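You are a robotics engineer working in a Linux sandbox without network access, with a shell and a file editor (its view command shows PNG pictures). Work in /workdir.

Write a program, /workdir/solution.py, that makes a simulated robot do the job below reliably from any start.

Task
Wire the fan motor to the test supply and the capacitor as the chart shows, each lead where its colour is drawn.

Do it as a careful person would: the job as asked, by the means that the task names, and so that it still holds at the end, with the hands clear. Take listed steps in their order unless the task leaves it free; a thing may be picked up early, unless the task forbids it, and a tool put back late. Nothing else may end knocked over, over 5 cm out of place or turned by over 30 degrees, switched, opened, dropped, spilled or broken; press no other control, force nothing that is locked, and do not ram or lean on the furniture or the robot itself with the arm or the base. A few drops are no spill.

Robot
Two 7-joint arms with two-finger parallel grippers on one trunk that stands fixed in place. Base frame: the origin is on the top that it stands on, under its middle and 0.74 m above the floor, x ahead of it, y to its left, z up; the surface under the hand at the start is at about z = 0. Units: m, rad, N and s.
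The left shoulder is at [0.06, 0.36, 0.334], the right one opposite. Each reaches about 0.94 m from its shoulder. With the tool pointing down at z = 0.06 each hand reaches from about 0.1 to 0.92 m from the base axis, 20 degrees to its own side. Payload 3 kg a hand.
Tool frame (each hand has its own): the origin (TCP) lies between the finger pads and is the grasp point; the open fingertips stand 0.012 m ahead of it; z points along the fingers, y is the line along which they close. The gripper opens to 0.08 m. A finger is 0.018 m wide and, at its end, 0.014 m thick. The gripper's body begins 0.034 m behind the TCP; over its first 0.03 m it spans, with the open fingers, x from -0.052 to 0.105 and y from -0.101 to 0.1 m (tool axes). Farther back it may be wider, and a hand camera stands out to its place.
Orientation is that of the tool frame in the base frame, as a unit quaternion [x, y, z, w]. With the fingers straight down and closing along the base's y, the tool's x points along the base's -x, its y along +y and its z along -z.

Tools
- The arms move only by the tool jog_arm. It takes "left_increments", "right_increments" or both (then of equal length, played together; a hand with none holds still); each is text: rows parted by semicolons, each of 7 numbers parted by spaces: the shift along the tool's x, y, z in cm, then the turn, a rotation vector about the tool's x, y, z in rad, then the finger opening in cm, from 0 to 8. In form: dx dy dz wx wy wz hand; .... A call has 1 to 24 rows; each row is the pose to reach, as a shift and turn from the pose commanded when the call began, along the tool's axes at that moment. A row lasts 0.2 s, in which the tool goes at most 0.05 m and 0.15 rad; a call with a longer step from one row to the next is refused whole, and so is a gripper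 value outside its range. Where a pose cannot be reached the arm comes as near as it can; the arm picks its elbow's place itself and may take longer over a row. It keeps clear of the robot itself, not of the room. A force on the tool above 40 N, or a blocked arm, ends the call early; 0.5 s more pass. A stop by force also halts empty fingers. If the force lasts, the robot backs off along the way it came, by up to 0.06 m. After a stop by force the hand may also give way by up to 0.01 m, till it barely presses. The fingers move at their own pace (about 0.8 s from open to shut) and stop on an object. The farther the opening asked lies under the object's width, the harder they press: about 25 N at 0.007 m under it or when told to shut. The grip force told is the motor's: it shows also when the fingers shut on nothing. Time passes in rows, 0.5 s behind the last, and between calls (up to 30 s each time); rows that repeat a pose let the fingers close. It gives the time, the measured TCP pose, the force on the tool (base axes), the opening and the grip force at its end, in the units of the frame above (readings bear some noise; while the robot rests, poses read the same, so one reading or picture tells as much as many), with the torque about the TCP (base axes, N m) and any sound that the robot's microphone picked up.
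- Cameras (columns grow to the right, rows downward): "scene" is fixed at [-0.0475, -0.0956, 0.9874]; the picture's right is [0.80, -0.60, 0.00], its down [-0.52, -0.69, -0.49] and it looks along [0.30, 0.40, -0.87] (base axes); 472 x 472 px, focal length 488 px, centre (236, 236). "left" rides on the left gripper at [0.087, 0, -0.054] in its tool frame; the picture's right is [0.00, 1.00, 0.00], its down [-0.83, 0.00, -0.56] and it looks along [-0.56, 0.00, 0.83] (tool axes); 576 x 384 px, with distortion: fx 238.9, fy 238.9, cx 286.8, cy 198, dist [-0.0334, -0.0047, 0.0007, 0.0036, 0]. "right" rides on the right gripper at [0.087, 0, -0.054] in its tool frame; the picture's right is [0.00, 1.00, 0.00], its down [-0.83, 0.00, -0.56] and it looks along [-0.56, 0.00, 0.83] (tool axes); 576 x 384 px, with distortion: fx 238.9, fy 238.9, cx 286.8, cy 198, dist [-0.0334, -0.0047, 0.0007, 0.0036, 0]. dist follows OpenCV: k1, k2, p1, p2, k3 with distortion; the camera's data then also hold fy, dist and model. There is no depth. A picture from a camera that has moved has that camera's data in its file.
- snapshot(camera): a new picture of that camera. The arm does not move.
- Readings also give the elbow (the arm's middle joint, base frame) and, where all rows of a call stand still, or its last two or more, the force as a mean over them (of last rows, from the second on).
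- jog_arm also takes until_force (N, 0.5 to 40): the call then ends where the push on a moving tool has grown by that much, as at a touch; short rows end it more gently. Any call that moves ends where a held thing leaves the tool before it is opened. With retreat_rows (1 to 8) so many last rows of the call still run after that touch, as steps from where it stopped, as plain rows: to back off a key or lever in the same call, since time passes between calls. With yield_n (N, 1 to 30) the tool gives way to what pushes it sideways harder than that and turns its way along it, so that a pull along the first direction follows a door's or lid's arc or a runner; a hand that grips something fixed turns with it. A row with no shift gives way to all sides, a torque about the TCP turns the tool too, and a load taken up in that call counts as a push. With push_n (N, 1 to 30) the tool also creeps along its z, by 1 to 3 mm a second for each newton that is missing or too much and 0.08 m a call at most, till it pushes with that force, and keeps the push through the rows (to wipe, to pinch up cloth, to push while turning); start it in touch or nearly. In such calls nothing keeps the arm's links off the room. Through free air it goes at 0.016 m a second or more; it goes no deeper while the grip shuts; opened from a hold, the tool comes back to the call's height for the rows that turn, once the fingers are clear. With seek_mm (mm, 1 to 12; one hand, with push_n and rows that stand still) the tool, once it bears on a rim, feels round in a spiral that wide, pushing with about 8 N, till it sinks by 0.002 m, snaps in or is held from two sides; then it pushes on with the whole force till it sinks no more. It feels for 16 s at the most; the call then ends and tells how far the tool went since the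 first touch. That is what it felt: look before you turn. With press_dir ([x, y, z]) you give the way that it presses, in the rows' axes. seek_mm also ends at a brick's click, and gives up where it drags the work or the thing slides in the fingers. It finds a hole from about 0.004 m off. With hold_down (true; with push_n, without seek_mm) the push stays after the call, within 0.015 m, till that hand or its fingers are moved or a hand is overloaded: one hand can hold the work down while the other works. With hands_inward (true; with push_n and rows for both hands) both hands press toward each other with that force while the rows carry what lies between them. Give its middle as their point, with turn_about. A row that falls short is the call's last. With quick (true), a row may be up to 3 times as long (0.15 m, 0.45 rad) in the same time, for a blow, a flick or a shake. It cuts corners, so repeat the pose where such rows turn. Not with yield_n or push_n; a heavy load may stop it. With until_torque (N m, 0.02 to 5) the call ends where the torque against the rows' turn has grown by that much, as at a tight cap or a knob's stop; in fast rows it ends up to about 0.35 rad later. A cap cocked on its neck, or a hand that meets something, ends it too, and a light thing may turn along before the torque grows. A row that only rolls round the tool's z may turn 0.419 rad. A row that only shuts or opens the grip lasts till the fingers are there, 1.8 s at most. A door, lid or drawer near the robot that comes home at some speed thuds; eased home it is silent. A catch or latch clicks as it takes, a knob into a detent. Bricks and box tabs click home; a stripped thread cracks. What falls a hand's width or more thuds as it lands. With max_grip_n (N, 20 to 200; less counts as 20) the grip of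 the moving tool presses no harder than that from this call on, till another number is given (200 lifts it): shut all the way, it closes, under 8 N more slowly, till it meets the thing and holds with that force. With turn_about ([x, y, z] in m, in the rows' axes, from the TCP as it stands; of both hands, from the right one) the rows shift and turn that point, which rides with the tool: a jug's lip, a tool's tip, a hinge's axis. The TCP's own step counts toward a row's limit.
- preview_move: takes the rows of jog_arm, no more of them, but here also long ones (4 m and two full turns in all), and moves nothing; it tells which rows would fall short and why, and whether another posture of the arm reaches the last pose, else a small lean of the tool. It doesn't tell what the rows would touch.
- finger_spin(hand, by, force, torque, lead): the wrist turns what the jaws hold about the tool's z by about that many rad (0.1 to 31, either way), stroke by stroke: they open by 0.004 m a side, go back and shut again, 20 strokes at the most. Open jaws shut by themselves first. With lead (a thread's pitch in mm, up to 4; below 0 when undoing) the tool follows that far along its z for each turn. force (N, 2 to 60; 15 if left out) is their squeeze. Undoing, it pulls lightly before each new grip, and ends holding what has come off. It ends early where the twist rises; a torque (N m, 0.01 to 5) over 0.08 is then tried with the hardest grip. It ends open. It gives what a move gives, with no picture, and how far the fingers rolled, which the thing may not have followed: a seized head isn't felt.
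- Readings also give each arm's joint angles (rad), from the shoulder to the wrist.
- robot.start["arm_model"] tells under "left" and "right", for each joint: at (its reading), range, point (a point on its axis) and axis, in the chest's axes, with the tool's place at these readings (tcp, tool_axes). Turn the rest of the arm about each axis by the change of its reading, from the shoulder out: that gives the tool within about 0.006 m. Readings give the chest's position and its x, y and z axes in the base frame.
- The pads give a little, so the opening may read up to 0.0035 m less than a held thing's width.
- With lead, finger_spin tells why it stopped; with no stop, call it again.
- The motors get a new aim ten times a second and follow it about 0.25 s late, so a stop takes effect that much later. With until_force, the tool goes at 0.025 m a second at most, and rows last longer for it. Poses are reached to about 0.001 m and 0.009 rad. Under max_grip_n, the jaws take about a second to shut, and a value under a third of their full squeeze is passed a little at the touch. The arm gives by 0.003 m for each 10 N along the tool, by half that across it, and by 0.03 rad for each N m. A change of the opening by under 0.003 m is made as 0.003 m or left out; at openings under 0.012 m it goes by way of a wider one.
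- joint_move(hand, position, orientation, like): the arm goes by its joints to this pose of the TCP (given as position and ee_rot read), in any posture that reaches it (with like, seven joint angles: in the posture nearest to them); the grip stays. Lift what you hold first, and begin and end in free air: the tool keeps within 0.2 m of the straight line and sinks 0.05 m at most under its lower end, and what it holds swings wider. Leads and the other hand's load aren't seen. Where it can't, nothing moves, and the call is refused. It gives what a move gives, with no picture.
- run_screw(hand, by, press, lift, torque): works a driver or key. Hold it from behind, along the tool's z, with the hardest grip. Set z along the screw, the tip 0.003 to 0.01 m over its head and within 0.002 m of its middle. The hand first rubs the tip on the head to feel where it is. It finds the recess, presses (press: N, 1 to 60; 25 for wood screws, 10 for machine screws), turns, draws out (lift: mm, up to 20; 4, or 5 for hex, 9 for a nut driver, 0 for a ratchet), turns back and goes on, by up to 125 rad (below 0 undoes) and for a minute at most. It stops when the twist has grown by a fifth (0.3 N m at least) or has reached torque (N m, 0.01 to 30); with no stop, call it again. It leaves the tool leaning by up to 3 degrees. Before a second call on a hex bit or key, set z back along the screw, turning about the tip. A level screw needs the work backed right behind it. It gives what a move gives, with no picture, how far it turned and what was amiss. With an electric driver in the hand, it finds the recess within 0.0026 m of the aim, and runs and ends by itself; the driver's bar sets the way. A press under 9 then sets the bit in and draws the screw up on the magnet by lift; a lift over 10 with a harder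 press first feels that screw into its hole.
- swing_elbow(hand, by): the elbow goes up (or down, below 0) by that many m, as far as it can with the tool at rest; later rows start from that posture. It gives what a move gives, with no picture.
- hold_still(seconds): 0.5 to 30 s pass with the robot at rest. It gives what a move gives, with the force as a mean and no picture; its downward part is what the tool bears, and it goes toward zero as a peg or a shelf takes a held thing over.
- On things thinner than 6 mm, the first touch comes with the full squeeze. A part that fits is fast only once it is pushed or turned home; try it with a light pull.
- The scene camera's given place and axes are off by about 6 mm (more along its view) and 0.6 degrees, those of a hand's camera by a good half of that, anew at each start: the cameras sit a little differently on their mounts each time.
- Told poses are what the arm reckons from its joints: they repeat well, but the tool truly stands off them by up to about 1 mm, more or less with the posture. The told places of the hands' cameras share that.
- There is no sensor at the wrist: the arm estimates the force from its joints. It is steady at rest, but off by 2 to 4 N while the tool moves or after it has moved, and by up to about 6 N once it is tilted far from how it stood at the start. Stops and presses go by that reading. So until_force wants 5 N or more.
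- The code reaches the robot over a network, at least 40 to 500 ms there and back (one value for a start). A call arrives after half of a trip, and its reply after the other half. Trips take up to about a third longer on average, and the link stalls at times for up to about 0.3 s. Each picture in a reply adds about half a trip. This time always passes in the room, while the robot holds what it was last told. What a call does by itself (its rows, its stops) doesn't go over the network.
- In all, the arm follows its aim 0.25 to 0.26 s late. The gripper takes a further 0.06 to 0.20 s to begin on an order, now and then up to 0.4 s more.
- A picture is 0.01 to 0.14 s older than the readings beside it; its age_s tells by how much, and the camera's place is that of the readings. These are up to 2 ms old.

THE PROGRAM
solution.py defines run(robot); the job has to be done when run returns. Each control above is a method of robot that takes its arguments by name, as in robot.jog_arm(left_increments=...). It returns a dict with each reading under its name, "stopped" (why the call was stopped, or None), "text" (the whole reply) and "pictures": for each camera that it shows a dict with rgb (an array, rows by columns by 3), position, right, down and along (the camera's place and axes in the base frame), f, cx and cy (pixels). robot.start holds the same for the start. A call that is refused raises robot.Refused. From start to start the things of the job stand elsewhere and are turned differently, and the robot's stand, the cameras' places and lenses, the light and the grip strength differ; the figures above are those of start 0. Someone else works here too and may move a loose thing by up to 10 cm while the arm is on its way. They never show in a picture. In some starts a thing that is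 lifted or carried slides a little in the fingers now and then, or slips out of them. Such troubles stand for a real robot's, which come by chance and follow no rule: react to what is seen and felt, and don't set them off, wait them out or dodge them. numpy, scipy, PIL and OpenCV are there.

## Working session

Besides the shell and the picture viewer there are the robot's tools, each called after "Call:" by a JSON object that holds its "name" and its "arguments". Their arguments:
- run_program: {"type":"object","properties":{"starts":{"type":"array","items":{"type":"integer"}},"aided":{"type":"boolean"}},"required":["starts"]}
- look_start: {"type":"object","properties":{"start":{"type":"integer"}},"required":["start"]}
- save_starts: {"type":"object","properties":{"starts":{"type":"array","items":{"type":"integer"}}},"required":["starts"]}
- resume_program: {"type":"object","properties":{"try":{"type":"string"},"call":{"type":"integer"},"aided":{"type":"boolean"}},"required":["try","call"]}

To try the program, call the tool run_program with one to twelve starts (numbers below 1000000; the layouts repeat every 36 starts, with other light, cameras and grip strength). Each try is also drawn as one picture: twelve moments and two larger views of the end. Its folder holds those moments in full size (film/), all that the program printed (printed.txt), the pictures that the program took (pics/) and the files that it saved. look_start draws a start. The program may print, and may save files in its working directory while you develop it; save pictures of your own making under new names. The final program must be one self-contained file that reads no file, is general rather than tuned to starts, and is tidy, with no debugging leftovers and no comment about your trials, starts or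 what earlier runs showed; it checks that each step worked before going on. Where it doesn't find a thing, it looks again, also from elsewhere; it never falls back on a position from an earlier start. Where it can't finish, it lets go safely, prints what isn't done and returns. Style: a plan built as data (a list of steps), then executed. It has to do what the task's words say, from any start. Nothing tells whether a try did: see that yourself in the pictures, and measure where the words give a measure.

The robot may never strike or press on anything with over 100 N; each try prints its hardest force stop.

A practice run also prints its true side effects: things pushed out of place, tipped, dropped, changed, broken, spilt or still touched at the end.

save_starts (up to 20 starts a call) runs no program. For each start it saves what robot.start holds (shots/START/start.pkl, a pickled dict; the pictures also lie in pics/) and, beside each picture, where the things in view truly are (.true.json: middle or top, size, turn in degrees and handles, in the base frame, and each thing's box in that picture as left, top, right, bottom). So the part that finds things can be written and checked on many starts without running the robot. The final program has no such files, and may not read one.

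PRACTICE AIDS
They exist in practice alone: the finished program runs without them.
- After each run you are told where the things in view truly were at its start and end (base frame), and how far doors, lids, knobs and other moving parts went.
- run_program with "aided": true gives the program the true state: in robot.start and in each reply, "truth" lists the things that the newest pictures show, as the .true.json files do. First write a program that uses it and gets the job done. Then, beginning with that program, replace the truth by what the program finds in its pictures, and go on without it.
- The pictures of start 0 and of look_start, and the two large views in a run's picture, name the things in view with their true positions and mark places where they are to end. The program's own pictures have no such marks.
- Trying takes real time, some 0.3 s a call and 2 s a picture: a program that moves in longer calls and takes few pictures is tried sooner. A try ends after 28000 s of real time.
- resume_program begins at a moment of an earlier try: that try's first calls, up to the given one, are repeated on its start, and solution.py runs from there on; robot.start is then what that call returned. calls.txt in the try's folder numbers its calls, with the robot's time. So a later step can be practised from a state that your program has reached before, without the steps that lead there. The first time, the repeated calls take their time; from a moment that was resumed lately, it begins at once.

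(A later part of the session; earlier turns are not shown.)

```bash
cd /workdir && cat src/plan.py src/task.py
```

```text
# ---------------------------------------------------------------- planning

# A way to hold a lead: with the camera over the cable (flip 0) or over the pin (flip 1), the fingers leaning toward the
# pin by pitch, so far back from the plug's front, their tips reaching so far below its axis. A hold on the cable has a
# site: its spot (x, y, yaw) in the plug's frame.
Hold = namedtuple("Hold", "flip pitch back dip site", defaults=[None])
# A way to take or set a plug: the tool's poses on the way in, the fingers' opening, postures for the first pose, their costs.
Way = namedtuple("Way", "hand hold plug poses opening postures costs")
# A way to take a plug, a way to set it, and the postures from above the plug to before its goal.
Route = namedtuple("Route", "take put path cost")

PLUG_HOLDS = [Hold(flip, np.radians(pitch), back, 0.004)
              for flip, pitches in ((0, (10, 18, 25, 31)), (1, (0, 6, 12, 20, 35)))
              for pitch in pitches for back in (0.012, 0.016, 0.02)]
MOVE_HOLDS = [Hold(flip, np.radians(pitch), back, 0.004)
              for flip, pitches in ((0, (-40, -20, 0, 20)), (1, (-15, 0, 20, 40))) for pitch in pitches for back in (0.012, 0.022)]
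CABLE_HOLDS = [Hold(flip, np.radians(pitch), 0.0, 0.0058) for flip in (0, 1) for pitch in (0, 15, -15)]
SKEWS = (0.0, -0.55, 0.55)
WIDE, OPEN, AJAR = 0.034, 0.026, 0.02
HOVER, LOW, HIGH = 0.06, 0.035, 0.085
LANES = grid(np.arange(-0.08, 0.6, 0.02), np.arange(-0.14, 1.0, 0.02), [0.0])
STAGES = grid(np.arange(0.02, 0.45, 0.025), np.arange(-0.04, 0.92, 0.025), np.arange(-4, 5) * PI / 6)
STAGE_OUTLINE = np.array([(PIN, 0), (-BODY / 2, 0), (-BODY - BOOT, 0), (-0.08, 0)])


def grasp(frame, hold):
    """The tool's pose that holds a plug."""
    origin, axes = frame
    if hold.site:
        origin, axes = origin + axes @ [*hold.site[:2], 0], axes @ turn(2, hold.site[2])
    rise = 0.012 * np.cos(hold.pitch) + 0.009 * abs(np.sin(hold.pitch)) - hold.dip
    return (origin + axes @ [-hold.back - rise * np.tan(hold.pitch), 0, rise],
            axes @ turn(1, -hold.pitch) @ DOWN @ turn(2, PI * hold.flip))


def held_frame(pose, hold):
    """The frame of a plug that the tool holds."""
    position, axes = grasp((np.zeros(3), np.eye(3)), hold)
    return pose[0] - pose[1] @ axes.T @ position, pose[1] @ axes.T


def tightness(own, room):
    """A cost for small gaps between the tool and the robot or the room."""
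    return 2 * np.exp(-own.clip(0) / 0.008) + 2 * np.exp(-room.clip(0) / 0.004) + BARRED * ((own < 0) | (room < 0.0005))


class Planner:
    """Finds routes for the plugs. It shuns the tool's poses at which something has gone wrong."""

    def __init__(self, body, bench):
        self.body, self.bench = body, bench
        self.failures = []
        self.lanes = None

    def doubt(self, pose):
        return sum(4 * np.exp(-(norm(pose[0] - position) / 0.025) ** 2 - (angle_between(pose[1], axes) / 0.3) ** 2)
                   for position, axes in self.failures)

    def way(self, hand, hold, plug, poses, opening, cost):
        body = self.body
        with body.alone(hand):
            q = body.postures(hand, poses[0])
            if not len(q):
                return []
            paths, lost = body.track(hand, q, [between(a, b, share) for a, b in zip(poses, poses[1:]) for share in (0, 0.5, 1)])
            costs = body.strain(hand, paths.reshape(-1, 7)).reshape(len(q), -1).max(1) + BARRED * lost
        costs += cost + (hand == "right") + self.doubt(poses[-1])
        return [Way(hand, hold, plug, poses, opening, q[costs < BARRED], costs[costs < BARRED])] if costs.min() < BARRED else []

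    def ways_to_socket(self, socket):
        """The best ways to push a plug into a socket, a few for each kind of hold."""
        self.bench.set_clutter()
        options = [(hold, roll, gap) for hold in PLUG_HOLDS for roll in np.radians(np.arange(-40, 41, 10)) for gap in (0.003, 0.008)]
        paths = []
        for hold, roll, gap in options:
            home = grasp((self.bench.mouth(socket), turn(0, roll)), hold)
            before = shifted(home, -(PIN + gap) * EX)
            paths.append([shifted(before, 0.035 * EZ), before, home])
        costs = tightness(*self.body.tool_clearance(sum(paths, []), AJAR)).reshape(-1, 3).max(1)
        costs += [0.5 * abs(roll) + 0.3 * (gap < 0.005) + 30 * abs(hold.back - 0.016) for hold, roll, gap in options]
        ways, tried = [], set()
        for i in np.argsort(costs)[:(costs < BARRED).sum()]:
            hold, roll, _ = options[i]
            for hand in HANDS:
                if (hand, hold[:2], roll) not in tried and sum((way.hand, way.hold[:2]) == (hand, hold[:2]) for way in ways) < 2:
                    tried.add((hand, hold[:2], roll))
                    ways += self.way(hand, hold, None, paths[i], AJAR, costs[i])
        return ways

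    def snag(self, plug, pose, opening):
        """A cost for cables that lie where the fingers come down."""
        across = pose[1][:2, 1]
        cost = 0
        for lead in self.bench.loose:
            along, aside = np.abs((lead.cable[:, :2] - pose[0][:2]) @ [[-across[1], across[0]], across]).T
            cost += 3 * ((along < 0.015) & (aside < opening / 2 + 0.016) & (aside >= 0.008 * (lead.colour == plug.colour))).any()
        return cost

    def ways_to_plug(self, plug, grips, skews=(0.0,)):
        """The ways to take a plug off the bench, or to lay it there, with the given pairs of hand and hold.
        Fingers that come down askew turn the plug as they shut."""
        ways = []
        for hand, hold in grips:
            options = []
            for skew in skews:
                pose = grasp(lying(plug.spot), hold._replace(back=0, site=(-hold.back, 0, skew)) if skew else hold)
                opening = WIDE if skew else OPEN
                for above, cost in ((shifted(pose, HOVER * EZ), 0), (withdrawn(pose, HOVER), 0.3)):
                    own, room = self.body.tool_clearance([above, between(above, pose, 0.5), pose], opening)
                    cost += tightness(own, room - 0.002).max() + 3 * abs(skew) + self.snag(plug, pose, opening)
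                    options.append((cost + self.doubt(pose), cost, [above, pose], opening))
            _, cost, poses, opening = min(options, key=lambda option: option[0])
            if cost < BARRED:
                ways += self.way(hand, hold, plug, poses, opening, cost)
        return ways

    def ways_to_move(self, plug):
        """The ways to take a plug that is only to be laid elsewhere: by its body, or by the cable near it."""
        self.bench.set_clutter(plug)
        ways = self.ways_to_plug(plug, [(hand, hold) for hand in HANDS for hold in MOVE_HOLDS], SKEWS)
        self.bench.set_clutter()
        sites = 0
        for count, spot in list(enumerate(plug.cable))[1:-1:2]:
            site = (*(spot - plug.spot)[:2] @ turn(2, plug.spot[2])[:2, :2], spot[2] - plug.spot[2])
            found = self.ways_to_plug(plug, [(hand, hold._replace(site=site)) for hand in HANDS for hold in CABLE_HOLDS])
            ways += [way._replace(costs=way.costs + 2.5 + 0.4 * count + 2 * abs(way.hold.pitch)) for way in found]
            sites += bool(found)
            if sites == 3:
                break
        return sorted(ways, key=lambda way: way.costs.min())

    def leeway(self, colour, hold):
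        """The gaps that a carried plug must keep: to the room, and the slack in its lead."""
        origin, axes = held_frame((np.zeros(3), np.eye(3)), hold)
        ends = np.array([origin + axes[:, 0] * x for x in (PIN, 0, -BODY - BOOT)])
        anchor = self.bench.anchor(colour)

        def spare(positions, frames):
            points = positions[:, None] + ends @ np.swapaxes(frames, 1, 2)
            slack = TETHER + 0.03 - norm(points[:, 2] - (points[:, 2] if anchor is None else anchor))
            return np.c_[self.body.room(points), slack]
        return spare

    def lane(self, begin, end, height):
        """Points along the bench between two places that lead round the panels' front, so that a cable stays free."""
        if self.lanes is None:
            supply, motor, capacitor = np.c_[self.bench.panels, np.zeros(3)]
            blocks = [Box((0, -0.055, -1), (1, 0.055, 1), panel) for panel in (supply, capacitor)]
            blocks += [Box((0, -0.085, -1), (1, 0.1, 1), motor), Box((-1, -0.06, -1), (0.09, 0.06, 1)),
                       Box((-1, -0.09, -1), (0.09, 0.09, 1), self.body.arms["left"].shoulder)]
            toll = 1 + 8 * np.exp(-np.min([block.distance(LANES) for block in blocks], 0) / 0.02)
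            lengths = gaps(LANES, LANES)
            self.lanes = lengths * (lengths < 0.046) * (toll + toll[:, None])
        first, last = gaps(np.array([begin, end]), LANES).argmin(1)
        previous, nodes = dijkstra(self.lanes, indices=last, return_predecessors=True)[1], [first]
        while nodes[-1] != last:
            nodes.append(previous[nodes[-1]])
        points = np.vstack([begin, LANES[nodes[1:-1]] + height * EZ, end])
        points[1:-1] = (points[:-2] + 2 * points[1:-1] + points[2:]) / 4
        return points

    def carrying(self, begin, end, hold, height):
        """The tool's poses as it carries a plug from one pose to another, turning it the short way before the panels."""
        (begin, first), (end, last) = held_frame(begin, hold), held_frame(end, hold)
        middle = np.array([-BODY / 2, 0, 0])
        points = self.lane(begin + first @ middle, end + last @ middle, height)
        lengths = np.r_[0, np.cumsum(norm(np.diff(points, axis=0)))] + 1e-6
        faces, across = self.bench.panels.T
        passing = (points[:, 0] < faces.max()) & (points[:, 1] > across[2] - 0.03) & (points[:, 1] < across[0] + 0.03)
        turned = min(max(np.r_[lengths[passing], 1][0], 0.06), lengths[-1])
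        spin = angle_between(first, last)
        effort = lengths / 0.025 + spin / 0.2 * ramp(lengths, 0, turned)
        poses = []
        for length in np.interp(np.linspace(0, effort[-1], int(effort[-1]) + 3), effort, lengths):
            axes = between((begin, first), (end, last), min(length / turned, 1))[1]
            poses.append(grasp((np.array([np.interp(length, lengths, part) for part in points.T]) - axes @ middle, axes), hold))
        return poses

    def join(self, take, put):
        """The route by a way to take a plug and a way to set it. It keeps low, so that the plug's mate stays where it lies,
        unless the plug has to pass over its seated mate."""
        body, hand, colour = self.body, take.hand, take.plug.colour
        self.bench.set_clutter(take.plug)
        passing = put.plug is None and self.bench.due(colour) == 1
        lifted = between(*take.poses, 0.0 if passing else 0.55)
        arrived = between(*put.poses[:2], 0.0 if passing else 0.55 if put.plug else 0.8)
        carried = self.carrying(lifted, arrived, take.hold, HIGH if passing else LOW)
        poses = take.poses + carried + put.poses[1:] + put.poses[:1]
        free = np.pad(np.ones(len(carried) - 2, bool), (3, len(put.poses) + 1))
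        with body.alone(hand):
            path, cost = body.ease(hand, poses, free, self.leeway(colour, take.hold))
        path = np.vstack([path[0], path[2:2 + len(carried)]])
        print("DBG   route", take.plug.colour, take.plug.spot.round(3), hand, take.hold.flip, round(np.degrees(take.hold.pitch)), take.hold.back, take.hold.site and np.round(take.hold.site, 2), "cost", round(take.costs.min(), 1), round(put.costs.min(), 1), round(cost, 1), len(path))
        return Route(take, put, path, cost + take.costs.min() + put.costs.min() + 0.1 * body.effort(hand, path[0]))

    def route(self, takes, puts, count=8):
        """The best route by some ways to take a plug and some to set it, or None."""
        pairs = [(take, put) for take in takes for put in puts if take[:2] == put[:2]]
        costs = np.array([(take.costs[:, None] + put.costs + 0.7 * norm(take.postures[:, None] - put.postures)).min()
                          for take, put in pairs])
        best = None
        for _ in range(min(count, len(pairs))):
            take, put = pairs[costs.argmin()]
            if best and costs.min() > best.cost - 1:
                break
            costs[costs.argmin()] = np.inf
            costs += [0.7 * (way.plug is take.plug and (way.hand, way.hold.flip) == (take.hand, take.hold.flip)) for way, _ in pairs]
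            route = self.join(take, put)
            if route.cost < (best.cost if best else BARRED):
                best = route
        return best

    def crossing(self, plug, mate, socket):
        """Whether seating this plug first would swing its mate in before the panels, where it is hard to get at."""
        return (mate.spot - plug.spot) @ heading(plug.spot[2] + PI / 2) * (self.bench.panels[1, 1] - self.bench.mouth(socket)[1]) > 0

    def route_to_socket(self, plugs, socket, puts):
        takes = []
        for plug in plugs:
            self.bench.set_clutter(plug)
            cost = 5 * any(self.crossing(plug, mate, socket) for mate in plugs)
            takes += [way._replace(costs=way.costs + cost) for way in self.ways_to_plug(plug, {put[:2] for put in puts}, SKEWS)]
        return self.route(takes, puts)

    def stages(self, plug, puts):
        """Open spots to which a plug can be moved and from which it can be taken to its socket, the nearest first."""
        body, bench = self.body, self.bench
        bench.set_clutter(plug)
        outline = place(STAGES, STAGE_OUTLINE)
        strewn = np.vstack([np.zeros((1, 3))] + [np.vstack([lead.cable, middle_of(lead.spot)]) for lead in bench.loose
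                                                 if lead.colour != plug.colour])
        free = np.min([body.room(outline, -1.0).min(1), gaps(outline[..., :2], strewn[:, :2])[:, :3].min((1, 2)),
                       norm(outline - body.arms["left"].shoulder * [1, 1, 0]).min(1) - 0.12, outline[..., 0].min(1) + 0.03], 0)
        shift = norm(STAGES[:, :2] - plug.spot[:2])
        costs = 12 * shift + 0.8 * np.abs(STAGES[:, 2] - wrap(plug.spot[2])) + 0.3 * np.abs(STAGES[:, 2]) + 5 * np.exp(-free.clip(0) / 0.025)
        costs += 0.5 * len(self.failures) * body.random.random(len(STAGES)) + BARRED * ((shift < 0.03) | (np.abs(STAGES[:, 2] - wrap(plug.spot[2])) > 3))
        anchor = bench.anchor(plug.colour)
        if anchor is not None:
            costs += BARRED * (np.abs(norm(outline[:, 2] - anchor) - 0.16) > 0.1)
        tried, holds = [], {put.hold for put in puts}
        for spot in STAGES[np.argsort(costs)[:min((costs < BARRED).sum(), 1500)]]:
            if any(norm(spot[:2] - old[:2]) < 0.06 and abs(wrap(spot[2] - old[2])) < 0.6 for old in tried):
                continue
            bench.set_clutter(plug)
            own, room = body.tool_clearance([grasp(lying(spot), hold) for hold in holds], 2 * OPEN)
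            if np.minimum(own - 0.02, room - 0.01).max() > 0:
                tried.append(spot)
                yield plug._replace(spot=spot, cable=plug.cable[:0])

    def route_to_stage(self, takes, puts):
        """A route that lays a plug where it can be taken for one of the ways to its socket."""
        for plug in {id(take.plug): take.plug for take in takes}.values():
            chosen = [take for take in takes if take.plug is plug][:8]
            for _, stage in zip(range(12), self.stages(plug, puts)):
                lays = self.ways_to_plug(stage, {take[:2] for take in chosen})
                if lays and self.route(self.ways_to_plug(stage, {put[:2] for put in puts}), puts, 2):
                    route = self.route(chosen, lays, 3)
                    if route:
                        return route
        return None


# ---------------------------------------------------------------- the job

class Job:
    def __init__(self, robot):
        self.body = Body(robot)
        self.bench = Bench(self.body)
        self.planner = Planner(self.body, self.bench)
        self.held = None
        self.offset = np.zeros(3)

    def aim(self, way):
        """Looks at what is to be taken from close by; gives the pose that takes it."""
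        bench, hold, (colour, spot, _, _) = self.bench, way.hold, way.plug
        view = bench.picture(way.hand)
        bench.note(way.hand, view)
        if hold.site:
            expected = np.r_[place(spot, np.array([hold.site]))[0, :2], spot[2] + hold.site[2]]
            found, sure = fit_cable(view, colour_maps(view)[colour], expected)
        else:
            expected = spot
            found, sure = fit_plug(view, colour_maps(view), colour, middle_of(spot)[:2], spot[2] + np.arange(-3, 4) * 0.12, 0.014)
            bench.set_clutter(min(bench.plugs(colour), key=lambda seen: norm(seen.spot[:2] - found[:2]), default=None))
        print("DBG aim", ((found - expected) * [1000, 1000, 57]).round(1), round(sure, 2))
        if sure < 0.45:
            bench.loose = [plug for plug in bench.loose if plug is not way.plug]
            raise Trouble(f"the {colour} lead is not where it was")
        (position, axes), spin = way.poses[1], turn(2, found[2] - expected[2])
        return lying(found)[0] + spin @ (position - lying(expected)[0]), spin @ axes

    def take(self, route):
        """Takes a plug or its cable off the bench."""
        body, bench, way = self.body, self.bench, route.take
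        hand, colour = way.hand, way.plug.colour
        bench.set_clutter()
        body.go(hand, route.path[0])
        body.grip(hand, way.opening)
        pose = self.aim(way)
        above = shifted(pose, 0.35 * (way.poses[0][0] - way.poses[1][0]))
        own, room = body.tool_clearance([above, pose], way.opening)
        if min(own.min(), room.min()) < -0.002:
            raise Trouble(f"there is no room to take the {colour} lead")
        bench.taken += 1
        if body.glide(hand, above):
            body.glide(hand, pose, step=0.005, until_force=12)
        self.offset = (body.pose(hand)[0] - pose[0]) @ pose[1]
        if norm(self.offset) > 0.0045:
            print("DBG down", (self.offset * 1000).round(1), body.state[hand + "_ft_force"], body.state["stopped"])
            body.glide(hand, way.poses[0], until_force=30)
            raise Trouble(f"the fingers did not get down to the {colour} lead")
        body.grip(hand, 0)
        self.held = route
        DEBUG(self, "grip")
        self.check_grip()

    def holding(self):
        way = self.held.take
        width = self.body.width(way.hand)
        return 0.001 < width < 0.007 if way.hold.site else 0.0105 < width < 0.0145

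    def check_grip(self):
        if not self.holding():
            print("DBG width", self.body.width(self.held.take.hand))
            raise Trouble(f"the fingers do not hold the {self.held.take.plug.colour} lead")

    def carry(self, path):
        self.body.sweep(self.held.take.hand, path, 18)
        self.check_grip()

    def release(self, away):
        hand = self.held.take.hand
        self.body.grip(hand, AJAR)
        self.held = None
        self.body.glide(hand, away, until_force=25)

    def lay(self, way):
        """Lays what is held on the bench, and looks how it came to lie."""
        if self.body.glide(way.hand, between(*way.poses, 0.7)):
            self.body.glide(way.hand, between(*way.poses, 0.98), step=0.005, until_force=8)
        self.bench.loose = [way.plug if plug is self.held.take.plug else plug for plug in self.bench.loose]
        self.release(way.poses[0])
        self.bench.note(way.hand, self.bench.picture(way.hand))

    def push_in(self, socket, way):
        body, hand = self.body, way.hand
        gate, before, home = (shifted(pose, pose[1] @ self.offset) for pose in way.poses)
        if not (body.glide(hand, before, step=0.005, until_force=12) or body.glide(hand, before, until_force=12)):
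            print("DBG before", ((body.pose(hand)[0] - before[0]) * 1000).round(1), body.state["text"][-300:])
            body.glide(hand, gate, until_force=25)
            raise Trouble(f"the hand did not get before {socket}")
        DEBUG(self, "before")
        reply = body.jog(hand, [body.pose(hand)] * 3, push_n=30, seek_mm=4, press_dir=(EX @ body.pose(hand)[1]).tolist())
        print("DBG push", socket, ((body.pose(hand)[0] - home[0]) * 1000).round(1), "snap" in reply["text"], (reply["stopped"] or "")[28:90])
        if "snap" not in reply["text"]:
            body.glide(hand, before, gate, step=0.005, until_force=35)
            raise Trouble(f"the plug did not snap into {socket}")
        self.release(shifted(body.pose(hand), gate[0] - before[0] - 0.008 * EX))
        self.bench.seated.add(socket)

    def let_go(self):
        """Lays what the hand still holds back where it came from, or else on what is under it."""
        body, (way, _, path, _) = self.body, self.held
        try:
            self.check_grip()
            passed = norm(body.arms[way.hand].pose(path)[0] - body.pose(way.hand)[0]).argmin()
            self.carry(path[max(passed, 1):0:-1])
            self.lay(way)
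        except Trouble:
            pose = body.pose(way.hand)
            if self.holding():
                body.glide(way.hand, shifted(pose, (0.02 - pose[0][2]) * EZ), step=0.005, until_force=8)
            self.release(shifted(pose, max(0.075 - pose[0][2], 0) * EZ))

    def plug_in(self, socket):
        """Seats a plug of the charted colour; one that lies awkwardly is first moved into the open."""
        bench, planner = self.bench, self.planner
        planner.failures = []
        for _ in range(12):
            at_stake = []
            try:
                plugs = bench.search(bench.chart[socket])
                puts = planner.ways_to_socket(socket)
                route = planner.route_to_socket(plugs, socket, puts)
                if not route and puts:
                    takes = sorted((way for plug in plugs for way in planner.ways_to_move(plug)), key=lambda way: way.costs.min())
                    route = planner.route_to_stage(takes, puts)
                if not route:
                    print("no way", socket, len(puts), [(plug.spot.round(3).tolist(), len(plug.cable)) for plug in plugs])
                    break
                at_stake = route.take.poses[-1:]
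                self.take(route)
                at_stake = route.put.poses[-1:]
                self.carry(route.path[1:])
                if route.put.plug is None:
                    return self.push_in(socket, route.put)
                self.lay(route.put)
            except Trouble as why:
                print(why)
                planner.failures += at_stake
                if self.held:
                    self.let_go()
        print(f"no plug is in {socket}")


def run(robot):
    job = Job(robot)
    job.bench.survey()
    job.bench.read_chart()
    DEBUG(job, "survey")
    for socket in ("FEED", "LINK", "OUT", "START", "NEUTRAL", "COMMON", "LIVE", "MAIN"):
        job.plug_in(socket)
    for hand in HANDS:
        job.body.park(hand)
    DEBUG(job, "end")
```

```bash
cd /workdir && cat src/bench.py src/leads.py
```

```text
# ---------------------------------------------------------------- looking round

CAMERA = np.array([0.087, 0, -0.054])
CAMERA_DROP = np.radians(56)  # how far the camera looks down when the fingers point straight down
# Where the panels and the chart may stand, until they are found.
PANEL_AREA = [Box((0.2, 0.12, 0), (0.45, 0.76, 0.135)),
              Box((0, 0.17, -0.07), (0.3, 0.71, 0), (0.36, 0, 0.14), turn(1, -np.radians(68))),
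              Box((-2, 0.98, 0), (2, 2, 2)), Box((0.15, -0.9, 0), (0.9, -0.08, 0.15)), Box((0.35, -0.9, 0), (0.9, -0.05, 0.27))]
# Places from which to look for the sockets, and where to aim.
SOCKET_VIEWS = (((0.05, 0.68, 0.18), (0.25, 0.58, 0.04)), ((0.06, 0.6, 0.15), (0.25, 0.53, 0.04)),
                ((0.11, 0.13, 0.2), (0.25, 0.25, 0.04)), ((0.08, 0.16, 0.16), (0.25, 0.27, 0.04)),
                ((0.02, 0.72, 0.14), (0.25, 0.64, 0.04)), ((0.1, 0.08, 0.15), (0.25, 0.22, 0.04)),
                ((0.03, 0.57, 0.2), (0.25, 0.5, 0.04)))
SPOTS = grid(np.arange(-0.08, 0.6, 0.025), np.arange(-0.14, 1.0, 0.025), [HALF])
TETHER = 0.3  # how far apart the boots of a lead's plugs may be taken

# A loose plug: its spot (x, y, yaw), spots along its cable, and how often a lead had been taken when it was seen.
Plug = namedtuple("Plug", "colour spot cable seen")


def camera_pose(eye, yaw, drop, roll=0.0):
    """The tool's pose that puts its camera at the eye, looking along yaw and down by drop."""
    axes = turn(2, yaw) @ turn(1, drop) @ turn(0, roll) @ turn(1, -CAMERA_DROP) @ DOWN
    return eye - axes @ CAMERA, axes


def poses_to_see(eye, target):
    """Tool poses that show the target from about the eye, the truest first."""
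    outward = np.sign(eye[1] - 0.36)
    poses = []
    for shift in ((0, 0, 0), (0, 0, 0.02), (0, 0.02 * outward, 0), (0, 0.03 * outward, 0.03), (-0.03, 0.03 * outward, 0.05)):
        place_of_eye = np.add(eye, shift)
        x, y, z = unit(target - place_of_eye)
        poses += [camera_pose(place_of_eye, np.arctan2(y, x), np.arcsin(-z) + tip, roll)
                  for tip in (0, 0.2, -0.2) for roll in (0, 0.3, -0.3)]
    return poses


def in_sight(pose, points):
    """How well a hand's camera shows points on the bench, from 0 to 1, if nothing stands between."""
    eye = pose[0] + pose[1] @ CAMERA
    ahead, side, up = ((points - eye) @ pose[1] @ DOWN @ turn(1, CAMERA_DROP)).T
    framed = (np.abs(side) < 1.05 * ahead) & (up > -0.68 * ahead) & (up < 0.25 * ahead)
    return framed * ramp(norm(points - eye), 0.5, 0.2) * ramp(unit(eye - points)[:, 2], 0.55, 0.9)


def lying(spot):
    """The frame of a plug on the bench: at the front of its body, x along the pin."""
    return np.r_[spot[:2], HALF], turn(2, spot[2])


class Bench:
    """What is known of the bench, and the ways to find out more."""

    def __init__(self, body):
        self.body = body
        self.mounts = {hand: np.zeros(6) for hand in HANDS}
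        self.views = [(hand, View(body.state["pictures"][hand])) for hand in HANDS]
        self.sightings = []
        self.panels = None
        self.chart = None
        self.loose = []
        self.taken = 0
        self.seated = set()
        self.outlooks = []
        body.furniture = PANEL_AREA

    def mouth(self, socket):
        return socket_places(self.panels)[list(NAMES).index(socket)]

    def anchor(self, colour):
        """The boot of the plug of this colour that is already seated, if there is one."""
        return next((self.mouth(s) - (BODY + BOOT) * EX for s in self.seated if self.chart[s] == colour), None)

    def plugs(self, colour):
        return [plug for plug in self.loose if plug.colour == colour]

    def due(self, colour):
        """How many plugs of a colour must still lie loose."""
        return 2 - sum(self.chart[socket] == colour for socket in self.seated)

    def set_clutter(self, target=None):
        """Counts all plugs but the target as obstacles."""
        self.body.clutter = (
            [Box((-BODY - BOOT - 0.01, -0.008, -0.012), (0, 0.008, 0.008), self.mouth(socket)) for socket in self.seated]
            + [Box((-BODY - BOOT / 2, -HALF, -HALF), (0, HALF, HALF), *lying(plug.spot)) for plug in self.loose if plug is not target])

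    def picture(self, hand):
        return View(self.body.robot.snapshot(camera=hand)["pictures"][hand], self.mounts[hand])

    def look(self, hand, poses):
        """A picture from the first of the poses that the hand can get to, or None."""
        body = self.body
        body.park(other(hand))
        own, room = body.tool_clearance(poses, body.width(hand))
        for i in np.flatnonzero((own > 0.014) & (room > 0.012))[:40]:
            q = body.postures(hand, poses[i])
            if len(q):
                try:
                    body.go(hand, q[(body.effort(hand, q) + body.strain(hand, q)).argmin()])
                    return self.picture(hand)
                except Trouble as why:
                    print(why)
        return None

    def survey(self):
        """Finds the sockets, and with their help how the cameras sit on the hands."""
        body, rings, pads = self.body, np.zeros((0, 3)), []
        for hand in HANDS:
            body.grip(hand, 0.03)
        body.park("right")
        pads += self.pads("right", self.picture("right"))
        for count, (eye, target) in enumerate(SOCKET_VIEWS, 1):
            view = self.look("left", poses_to_see(eye, target))
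            if view is None:
                continue
            self.views.append(("left", view))
            pads += self.pads("left", view)
            rings = np.vstack([rings] + [ring[0] for ring in find_rings(view, (0.15, 0.08), (0.36, 0.8))])
            if count < 4 or len(rings) < 4:
                continue
            panels = match_panels(rings)[0]
            for _ in range(3):
                sockets = [(hand, view, *seen) for hand, view in self.views[2:] for seen in sight_sockets(view, panels)]
                panels, mounts = adjust(sockets + pads, panels)
            if np.bincount([PANEL[seen[2]] for seen in sockets], minlength=3).min() >= 3:
                self.panels, self.mounts, body.furniture = panels, mounts, furniture(panels)
                for hand, view in self.views:
                    view.correct(mounts[hand])
                return
        raise Trouble("the sockets were not found")

    def pads(self, hand, view):
        return [(hand, view, *seen) for seen in sight_pads(view, *self.body.pose(hand), self.body.width(hand))]

    def read_chart(self):
        origin, axes = easel_frame(self.panels)
        dots = origin + 0.18 * axes[:, 0]
        for shift in ((-0.24, 0, 0.08), (-0.2, -0.05, 0.14), (-0.2, 0.05, 0.14), (-0.26, -0.08, 0.0)):
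            view = self.look("left", poses_to_see(dots + shift, dots + 0.04 * EZ))
            self.chart = view and read_chart(view, self.panels)
            if self.chart:
                return
        raise Trouble("the chart could not be read")

    def hidden(self, hand, view, points):
        """Which points lie behind furniture, seated plugs or the robot."""
        body = self.body
        balls = np.vstack([body.arms[hand].balls(body.joints(hand), body.width(hand))[0], body.resting[other(hand)]])
        radii = np.tile(RADII + 0.003 * FINGER, 2)
        keep = norm(balls - view.position) > radii + 0.025
        offsets, rays = balls[keep] - view.position, unit(points - view.position)
        along = np.clip(rays @ offsets.T, 0, norm(points - view.position)[:, None])
        behind = (norm(offsets - along[..., None] * rays[:, None]) < radii[keep]).any(1)
        seated = [Box((-BODY - BOOT, -HALF, -HALF), (0, HALF, HALF), self.mouth(socket)) for socket in self.seated]
        return behind | np.any([box.hides(view.position, points) for box in body.furniture + POLE_BASE + [POLE] + seated], 0)

    def note(self, hand, view, least=0.6):
        """Takes note of the loose plugs in a picture; tells how well it shows each spot of the bench."""
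        def hidden(points):
            return self.hidden(hand, view, points) | (norm(points - view.position) > 0.5)

        def shown(points):
            return in_sight(self.body.pose(hand), points) * ~hidden(points)

        maps, loose = colour_maps(view), []
        for colour in filter(self.due, COLOURS):
            known = self.plugs(colour)
            for spot, _ in find_plugs(view, maps, colour, hidden, least)[:self.due(colour)]:
                cable = trace_cable(view, maps[colour], spot)
                for same in [plug for plug in known if norm(middle_of(plug.spot) - middle_of(spot)) < 0.02]:
                    known = [plug for plug in known if plug is not same]
                    if same.seen == self.taken and len(same.cable) > len(cable) + 2:
                        cable = same.cable
                loose.append(Plug(colour, spot, cable, self.taken))
            known = [plug for plug in known if shown(middle_of(plug.spot)[None])[0] < 0.2]
            loose += known[:self.due(colour) - sum(plug.colour == colour for plug in loose)]
        self.loose = loose
        self.set_clutter()
        return shown(SPOTS)

    def list_outlooks(self):
        """Poses from which the left hand can look down on the bench, with what each of them shows."""
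        foot = self.body.arms["left"].shoulder * [1, 1, 0]
        screens = self.body.furniture + POLE_BASE + [POLE, Box((-0.07, -0.07, 0), (0.07, 0.07, 0.4), foot)]
        for eye in grid(np.arange(0.02, 0.5, 0.09), np.arange(0, 0.95, 0.09), (0.2, 0.3)):
            clear = ~np.any([box.hides(eye, SPOTS) for box in screens], 0)
            poses = [camera_pose(eye, yaw, drop) for yaw in np.arange(8) * PI / 4 for drop in (1.15, 1.55)]
            own, room = self.body.tool_clearance(poses, 0.03)
            self.outlooks += [(pose, in_sight(pose, SPOTS) * clear) for pose, free in zip(poses, (own > 0.03) & (room > 0.02)) if free]

    def search(self, colour):
        """The loose plugs of a colour as they lie now. Looks where they most likely are, from a new place each time."""
        def fresh():
            return [plug for plug in self.plugs(colour) if plug.seen == self.taken]

        if not self.outlooks:
            self.list_outlooks()
        anchor = self.anchor(colour)
        ends = [self.mouth(socket) * [1, 1.5, 1] - 0.22 * EY for socket in NAMES[PANEL != 1] if self.chart[socket] == colour]
        hints = np.array([plug.spot[:2] for plug in self.plugs(colour)] + [end[:2] for end in ends])
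        weight = 0.03 + np.exp(-gaps(SPOTS[:, :2], hints) ** 2 / 0.02).sum(1)
        if anchor is not None:
            weight *= norm(SPOTS - anchor) < TETHER + 0.1
        outlooks = self.outlooks
        for count in range(10):
            if len(fresh()) >= (self.due(colour) if count < 2 else 1):
                break
            outlooks = sorted(outlooks, key=lambda outlook: -outlook[1] @ weight)
            view = self.look("left", [pose for pose, _ in outlooks])
            if view is None:
                break
            outlooks = [outlook for outlook in outlooks if norm(outlook[0][0] + outlook[0][1] @ CAMERA - view.position) > 0.04]
            weight = weight * (1 - 0.9 * ramp(self.note("left", view, 0.6 if count < 3 else 0.48), 0, 0.4))
        if not fresh():
            raise Trouble(f"no loose {colour} plug was found")
        return fresh()


# ---------------------------------------------------------------- leads

COLOURS = ("red", "black", "yellow", "blue")
PIN, BODY, BOOT, HALF, CABLE = 0.018, 0.028, 0.014, 0.0065, 0.003
BENCH = np.array([[-0.1, -0.16], [0.62, 1.0]])

# The outline of a plug's body, pin along x: points (x, y), their outward normals and their weights.
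OUTLINE = np.array([(-x, s * HALF, 0, s, 1) for x in np.linspace(0.003, BODY - 0.003, 6) for s in (-1, 1)]
                   + [(0, y, 1, 0, 1.5) for y in (-0.004, 0, 0.004)]
                   + [(-BODY, y, -1, 0, 1) for y in (-0.006, 0.006)])


def ramp(value, low, high):
    return np.clip((value - low) / (high - low), 0, 1)


def on_bench(points):
    return ((points[..., :2] > BENCH[0]) & (points[..., :2] < BENCH[1])).all(-1)


def tints(view):
    """Log brightness, redness and blueness of each pixel."""
    rgb = cv2.GaussianBlur(view.rgb, (0, 0), 0.6) + 4
    return np.log(np.stack([rgb.sum(-1), rgb[..., 0] / rgb[..., 1], rgb[..., 2] / rgb[..., 1]], -1))


def colour_maps(view):
    """How much each pixel looks like each lead, judged against the bench's wood; "light" is its brightness."""
    tint = tints(view)
    pixels = np.stack(np.meshgrid(np.arange(0, tint.shape[1], 6), np.arange(0, tint.shape[0], 6)), -1)
    sparse = tint[::6, ::6]
    wood = (on_bench(view.on_plane(pixels, np.zeros(3), EZ)) & (view.rays(pixels)[..., 2] < -0.3)
            & (np.abs(sparse[..., 1] - sparse[..., 2] - 0.55) < 0.3))
    light, red, blue = np.moveaxis(tint - np.median(sparse[wood] if wood.any() else sparse[0], 0), -1, 0)
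    cold = blue - red
    maps = {"red": ramp(red + np.minimum(blue, 0), 0.2, 0.7),
            "yellow": ramp((-blue - np.maximum(red, 0)) + 0.8 * ramp(light, 0.3, 0.7) * ramp(-blue - red, -0.05, 0.15), 0.25, 0.9),
            "blue": ramp(cold, 0.6, 1.2),
            "black": ramp(cold, 0.08, 0.36) * ramp(cold, 0.95, 0.7) * ramp(light, 0.6, 0.2),
            "light": light}
    return {name: image.astype(np.float32) for name, image in maps.items()}


def place(spots, points):
    """Points given in a plug's frame, for plugs that lie at spots (x, y, yaw)."""
    cos, sin = np.cos(spots[..., 2:]), np.sin(spots[..., 2:])
    x, y = spots[..., :1] + cos * points[:, 0] - sin * points[:, 1], spots[..., 1:2] + sin * points[:, 0] + cos * points[:, 1]
    return np.stack([x, y, np.full_like(x, HALF)], -1)


def outline_match(view, image, spots, blur):
    """For plugs at the spots: how well a colour ends at each point of their outlines."""
    edge = place(spots, OUTLINE)
    normal = place(spots, OUTLINE[:, :2] + OUTLINE[:, 2:4]) - edge
    edge[..., 2] -= HALF * np.sign(np.einsum("...i,...i", normal, view.position - edge))
    return sum(view.sample(image, edge - normal * d, 0.0) - view.sample(image, edge + normal * d, 1.0)
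               for d in (blur, 2 * blur)) / 2


def pin_match(view, light, image, spots):
    """How much a bright pin, not a coloured cable, stands out before plugs at the spots."""
    points = place(spots, grid((0.006, 0.009, 0.012, 0.015), (-0.0045, -0.0012, 0, 0.0012, 0.0045)))
    bright, coloured = (view.sample(values, points, 0.0).reshape(spots.shape[:-1] + (4, 5)) for values in (light, image))
    shine = np.tanh(2 * (bright[..., 1:4].mean(-1) - (bright[..., 0] + bright[..., 4]) / 2).clip(0))
    return (shine - 1.5 * ramp(coloured.mean(-1), 0.25, 0.55)).mean(-1)


def fit_plug(view, maps, colour, middle, yaws=np.arange(48) * PI / 24, reach=0.002):
    """The spot of the plug whose body lies about the middle, and how sure that is."""
    blur = max(0.001, 0.9 * norm(view.position - np.r_[middle, 0]) / view.focal[0])
    boot = np.array([(-BODY - 0.004, 0), (-BODY - 0.008, 0), (-BODY - 0.012, 0)])

    def matches(spots, blur):
        return (outline_match(view, maps[colour], spots, blur), pin_match(view, maps["light"], maps[colour], spots),
                view.sample(maps[colour], place(spots, boot), 0.0).mean(-1))

    def best(spots, blur):
        outline, pin, tail = matches(spots, blur)
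        return spots[(np.average(outline, 1, OUTLINE[:, 4]) + 0.3 * pin + 0.3 * tail).argmax()]

    x, y, yaw = grid(np.arange(-0.009, 0.01, 0.003) + BODY / 2, np.arange(-reach, reach + 0.001, 0.002), yaws).T
    spot = best(np.c_[middle + x[:, None] * np.c_[np.cos(yaw), np.sin(yaw)] + y[:, None] * np.c_[-np.sin(yaw), np.cos(yaw)], yaw],
                max(blur, 0.0015))
    for size in (1, 0.5, 0.5, 0.25, 0.12):
        spot = best(spot + grid(*[np.arange(-2, 3)] * 3) * [0.0012, 0.0012, 0.06] * size, blur)
    outline, pin, tail = matches(spot, blur)
    sides = min(outline[OUTLINE[:, 3] == side].mean() for side in (-1, 1))
    return spot, 0.5 * sides + 0.25 * (outline[OUTLINE[:, 2] == 1].mean() + pin + tail) - 0.1


def find_plugs(view, maps, colour, hidden, least=0.5):
    """The spots (x, y, yaw) of the plugs of a colour that lie on the bench, surest first."""
    x, y = np.meshgrid(np.arange(*BENCH[:, 0], 0.002), np.arange(*BENCH[:, 1], 0.002), indexing="ij")
    points = np.stack([x, y, np.full_like(x, HALF)], -1)
    image = (view.sample(maps[colour], points, 0.0) * (unit(view.position - points)[..., 2] > 0.58)).astype(np.float32)
    thick = cv2.GaussianBlur(image, (0, 0), 2) - 0.7 * cv2.GaussianBlur(image, (0, 0), 7)
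    peaks = np.argwhere((thick == ndimage.maximum_filter(thick, 9)) & (thick > 0.15))
    peaks = sorted(peaks[~hidden(points[peaks[:, 0], peaks[:, 1]])], key=lambda peak: -thick[tuple(peak)])
    plugs = []
    for spot, sure in sorted((fit_plug(view, maps, colour, points[i, j, :2]) for i, j in peaks[:12]), key=lambda fit: -fit[1]):
        if sure > least and all(norm(middle_of(spot) - middle_of(known)) > 0.012 for known, _ in plugs):
            plugs.append((spot, sure))
    return plugs


def middle_of(spot):
    return place(spot, np.array([(-BODY / 2, 0)]))[0]


def cable_match(view, image, spots):
    """How well a cable shows at the spots (x, y, yaw), running along their yaw."""
    points = place(spots, grid((-0.004, 0, 0.004), (-0.006, 0, 0.006))) - (HALF - CABLE) * EZ
    values = view.sample(image, points, 0.0).reshape(spots.shape[:-1] + (3, 3))
    return (values[..., 1] - (values[..., 0] + values[..., 2]) / 2).mean(-1)


def trace_cable(view, image, spot):
    """Spots a centimetre apart along the cable that leaves a plug's boot, as far as it shows; they point to the plug."""
    trails = np.r_[place(spot, np.array([(-BODY - BOOT, 0)]))[0, :2], spot[2]][None, None]
    scores, bends = np.zeros((1, 1)), np.linspace(-0.45, 0.45, 13)
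    for _ in range(28):
        last = np.repeat(trails[:, -1], len(bends), 0)
        bend = np.tile(bends, len(trails))
        way = last[:, 2] + bend / 2
        steps = last + np.c_[-0.01 * np.cos(way), -0.01 * np.sin(way), bend]
        total = np.repeat(scores[:, -1], len(bends)) + cable_match(view, image, steps) - 0.09 - 0.6 * bend ** 2
        order = np.argsort(-total)
        kept = order[np.sort(np.unique(np.round(steps[order] / [0.0012, 0.0012, 0.1]), axis=0, return_index=True)[1])[:60]]
        trails = np.concatenate([trails[kept // len(bends)], steps[kept, None]], 1)
        scores = np.c_[scores[kept // len(bends)], total[kept]]
    best, end = np.unravel_index(scores.argmax(), scores.shape)
    return trails[best, 1:end + 1]


def fit_cable(view, image, spot):
    """The spot on a cable that is nearest to the given one, and how sure that is."""
    side, bend = grid(np.arange(-0.02, 0.021, 0.001), np.arange(-0.5, 0.51, 0.05)).T
    spots = spot + np.c_[-side * np.sin(spot[2]), side * np.cos(spot[2]), bend]
    along = np.c_[np.cos(spots[:, 2]), np.sin(spots[:, 2]), 0 * side]
    match = np.mean([cable_match(view, image, spots + along * step) for step in (-0.012, 0, 0.012)], 0)
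    best = (match - 8 * np.abs(side) - 0.1 * np.abs(bend)).argmax()
    return spots[best], 1.5 * match[best]
```

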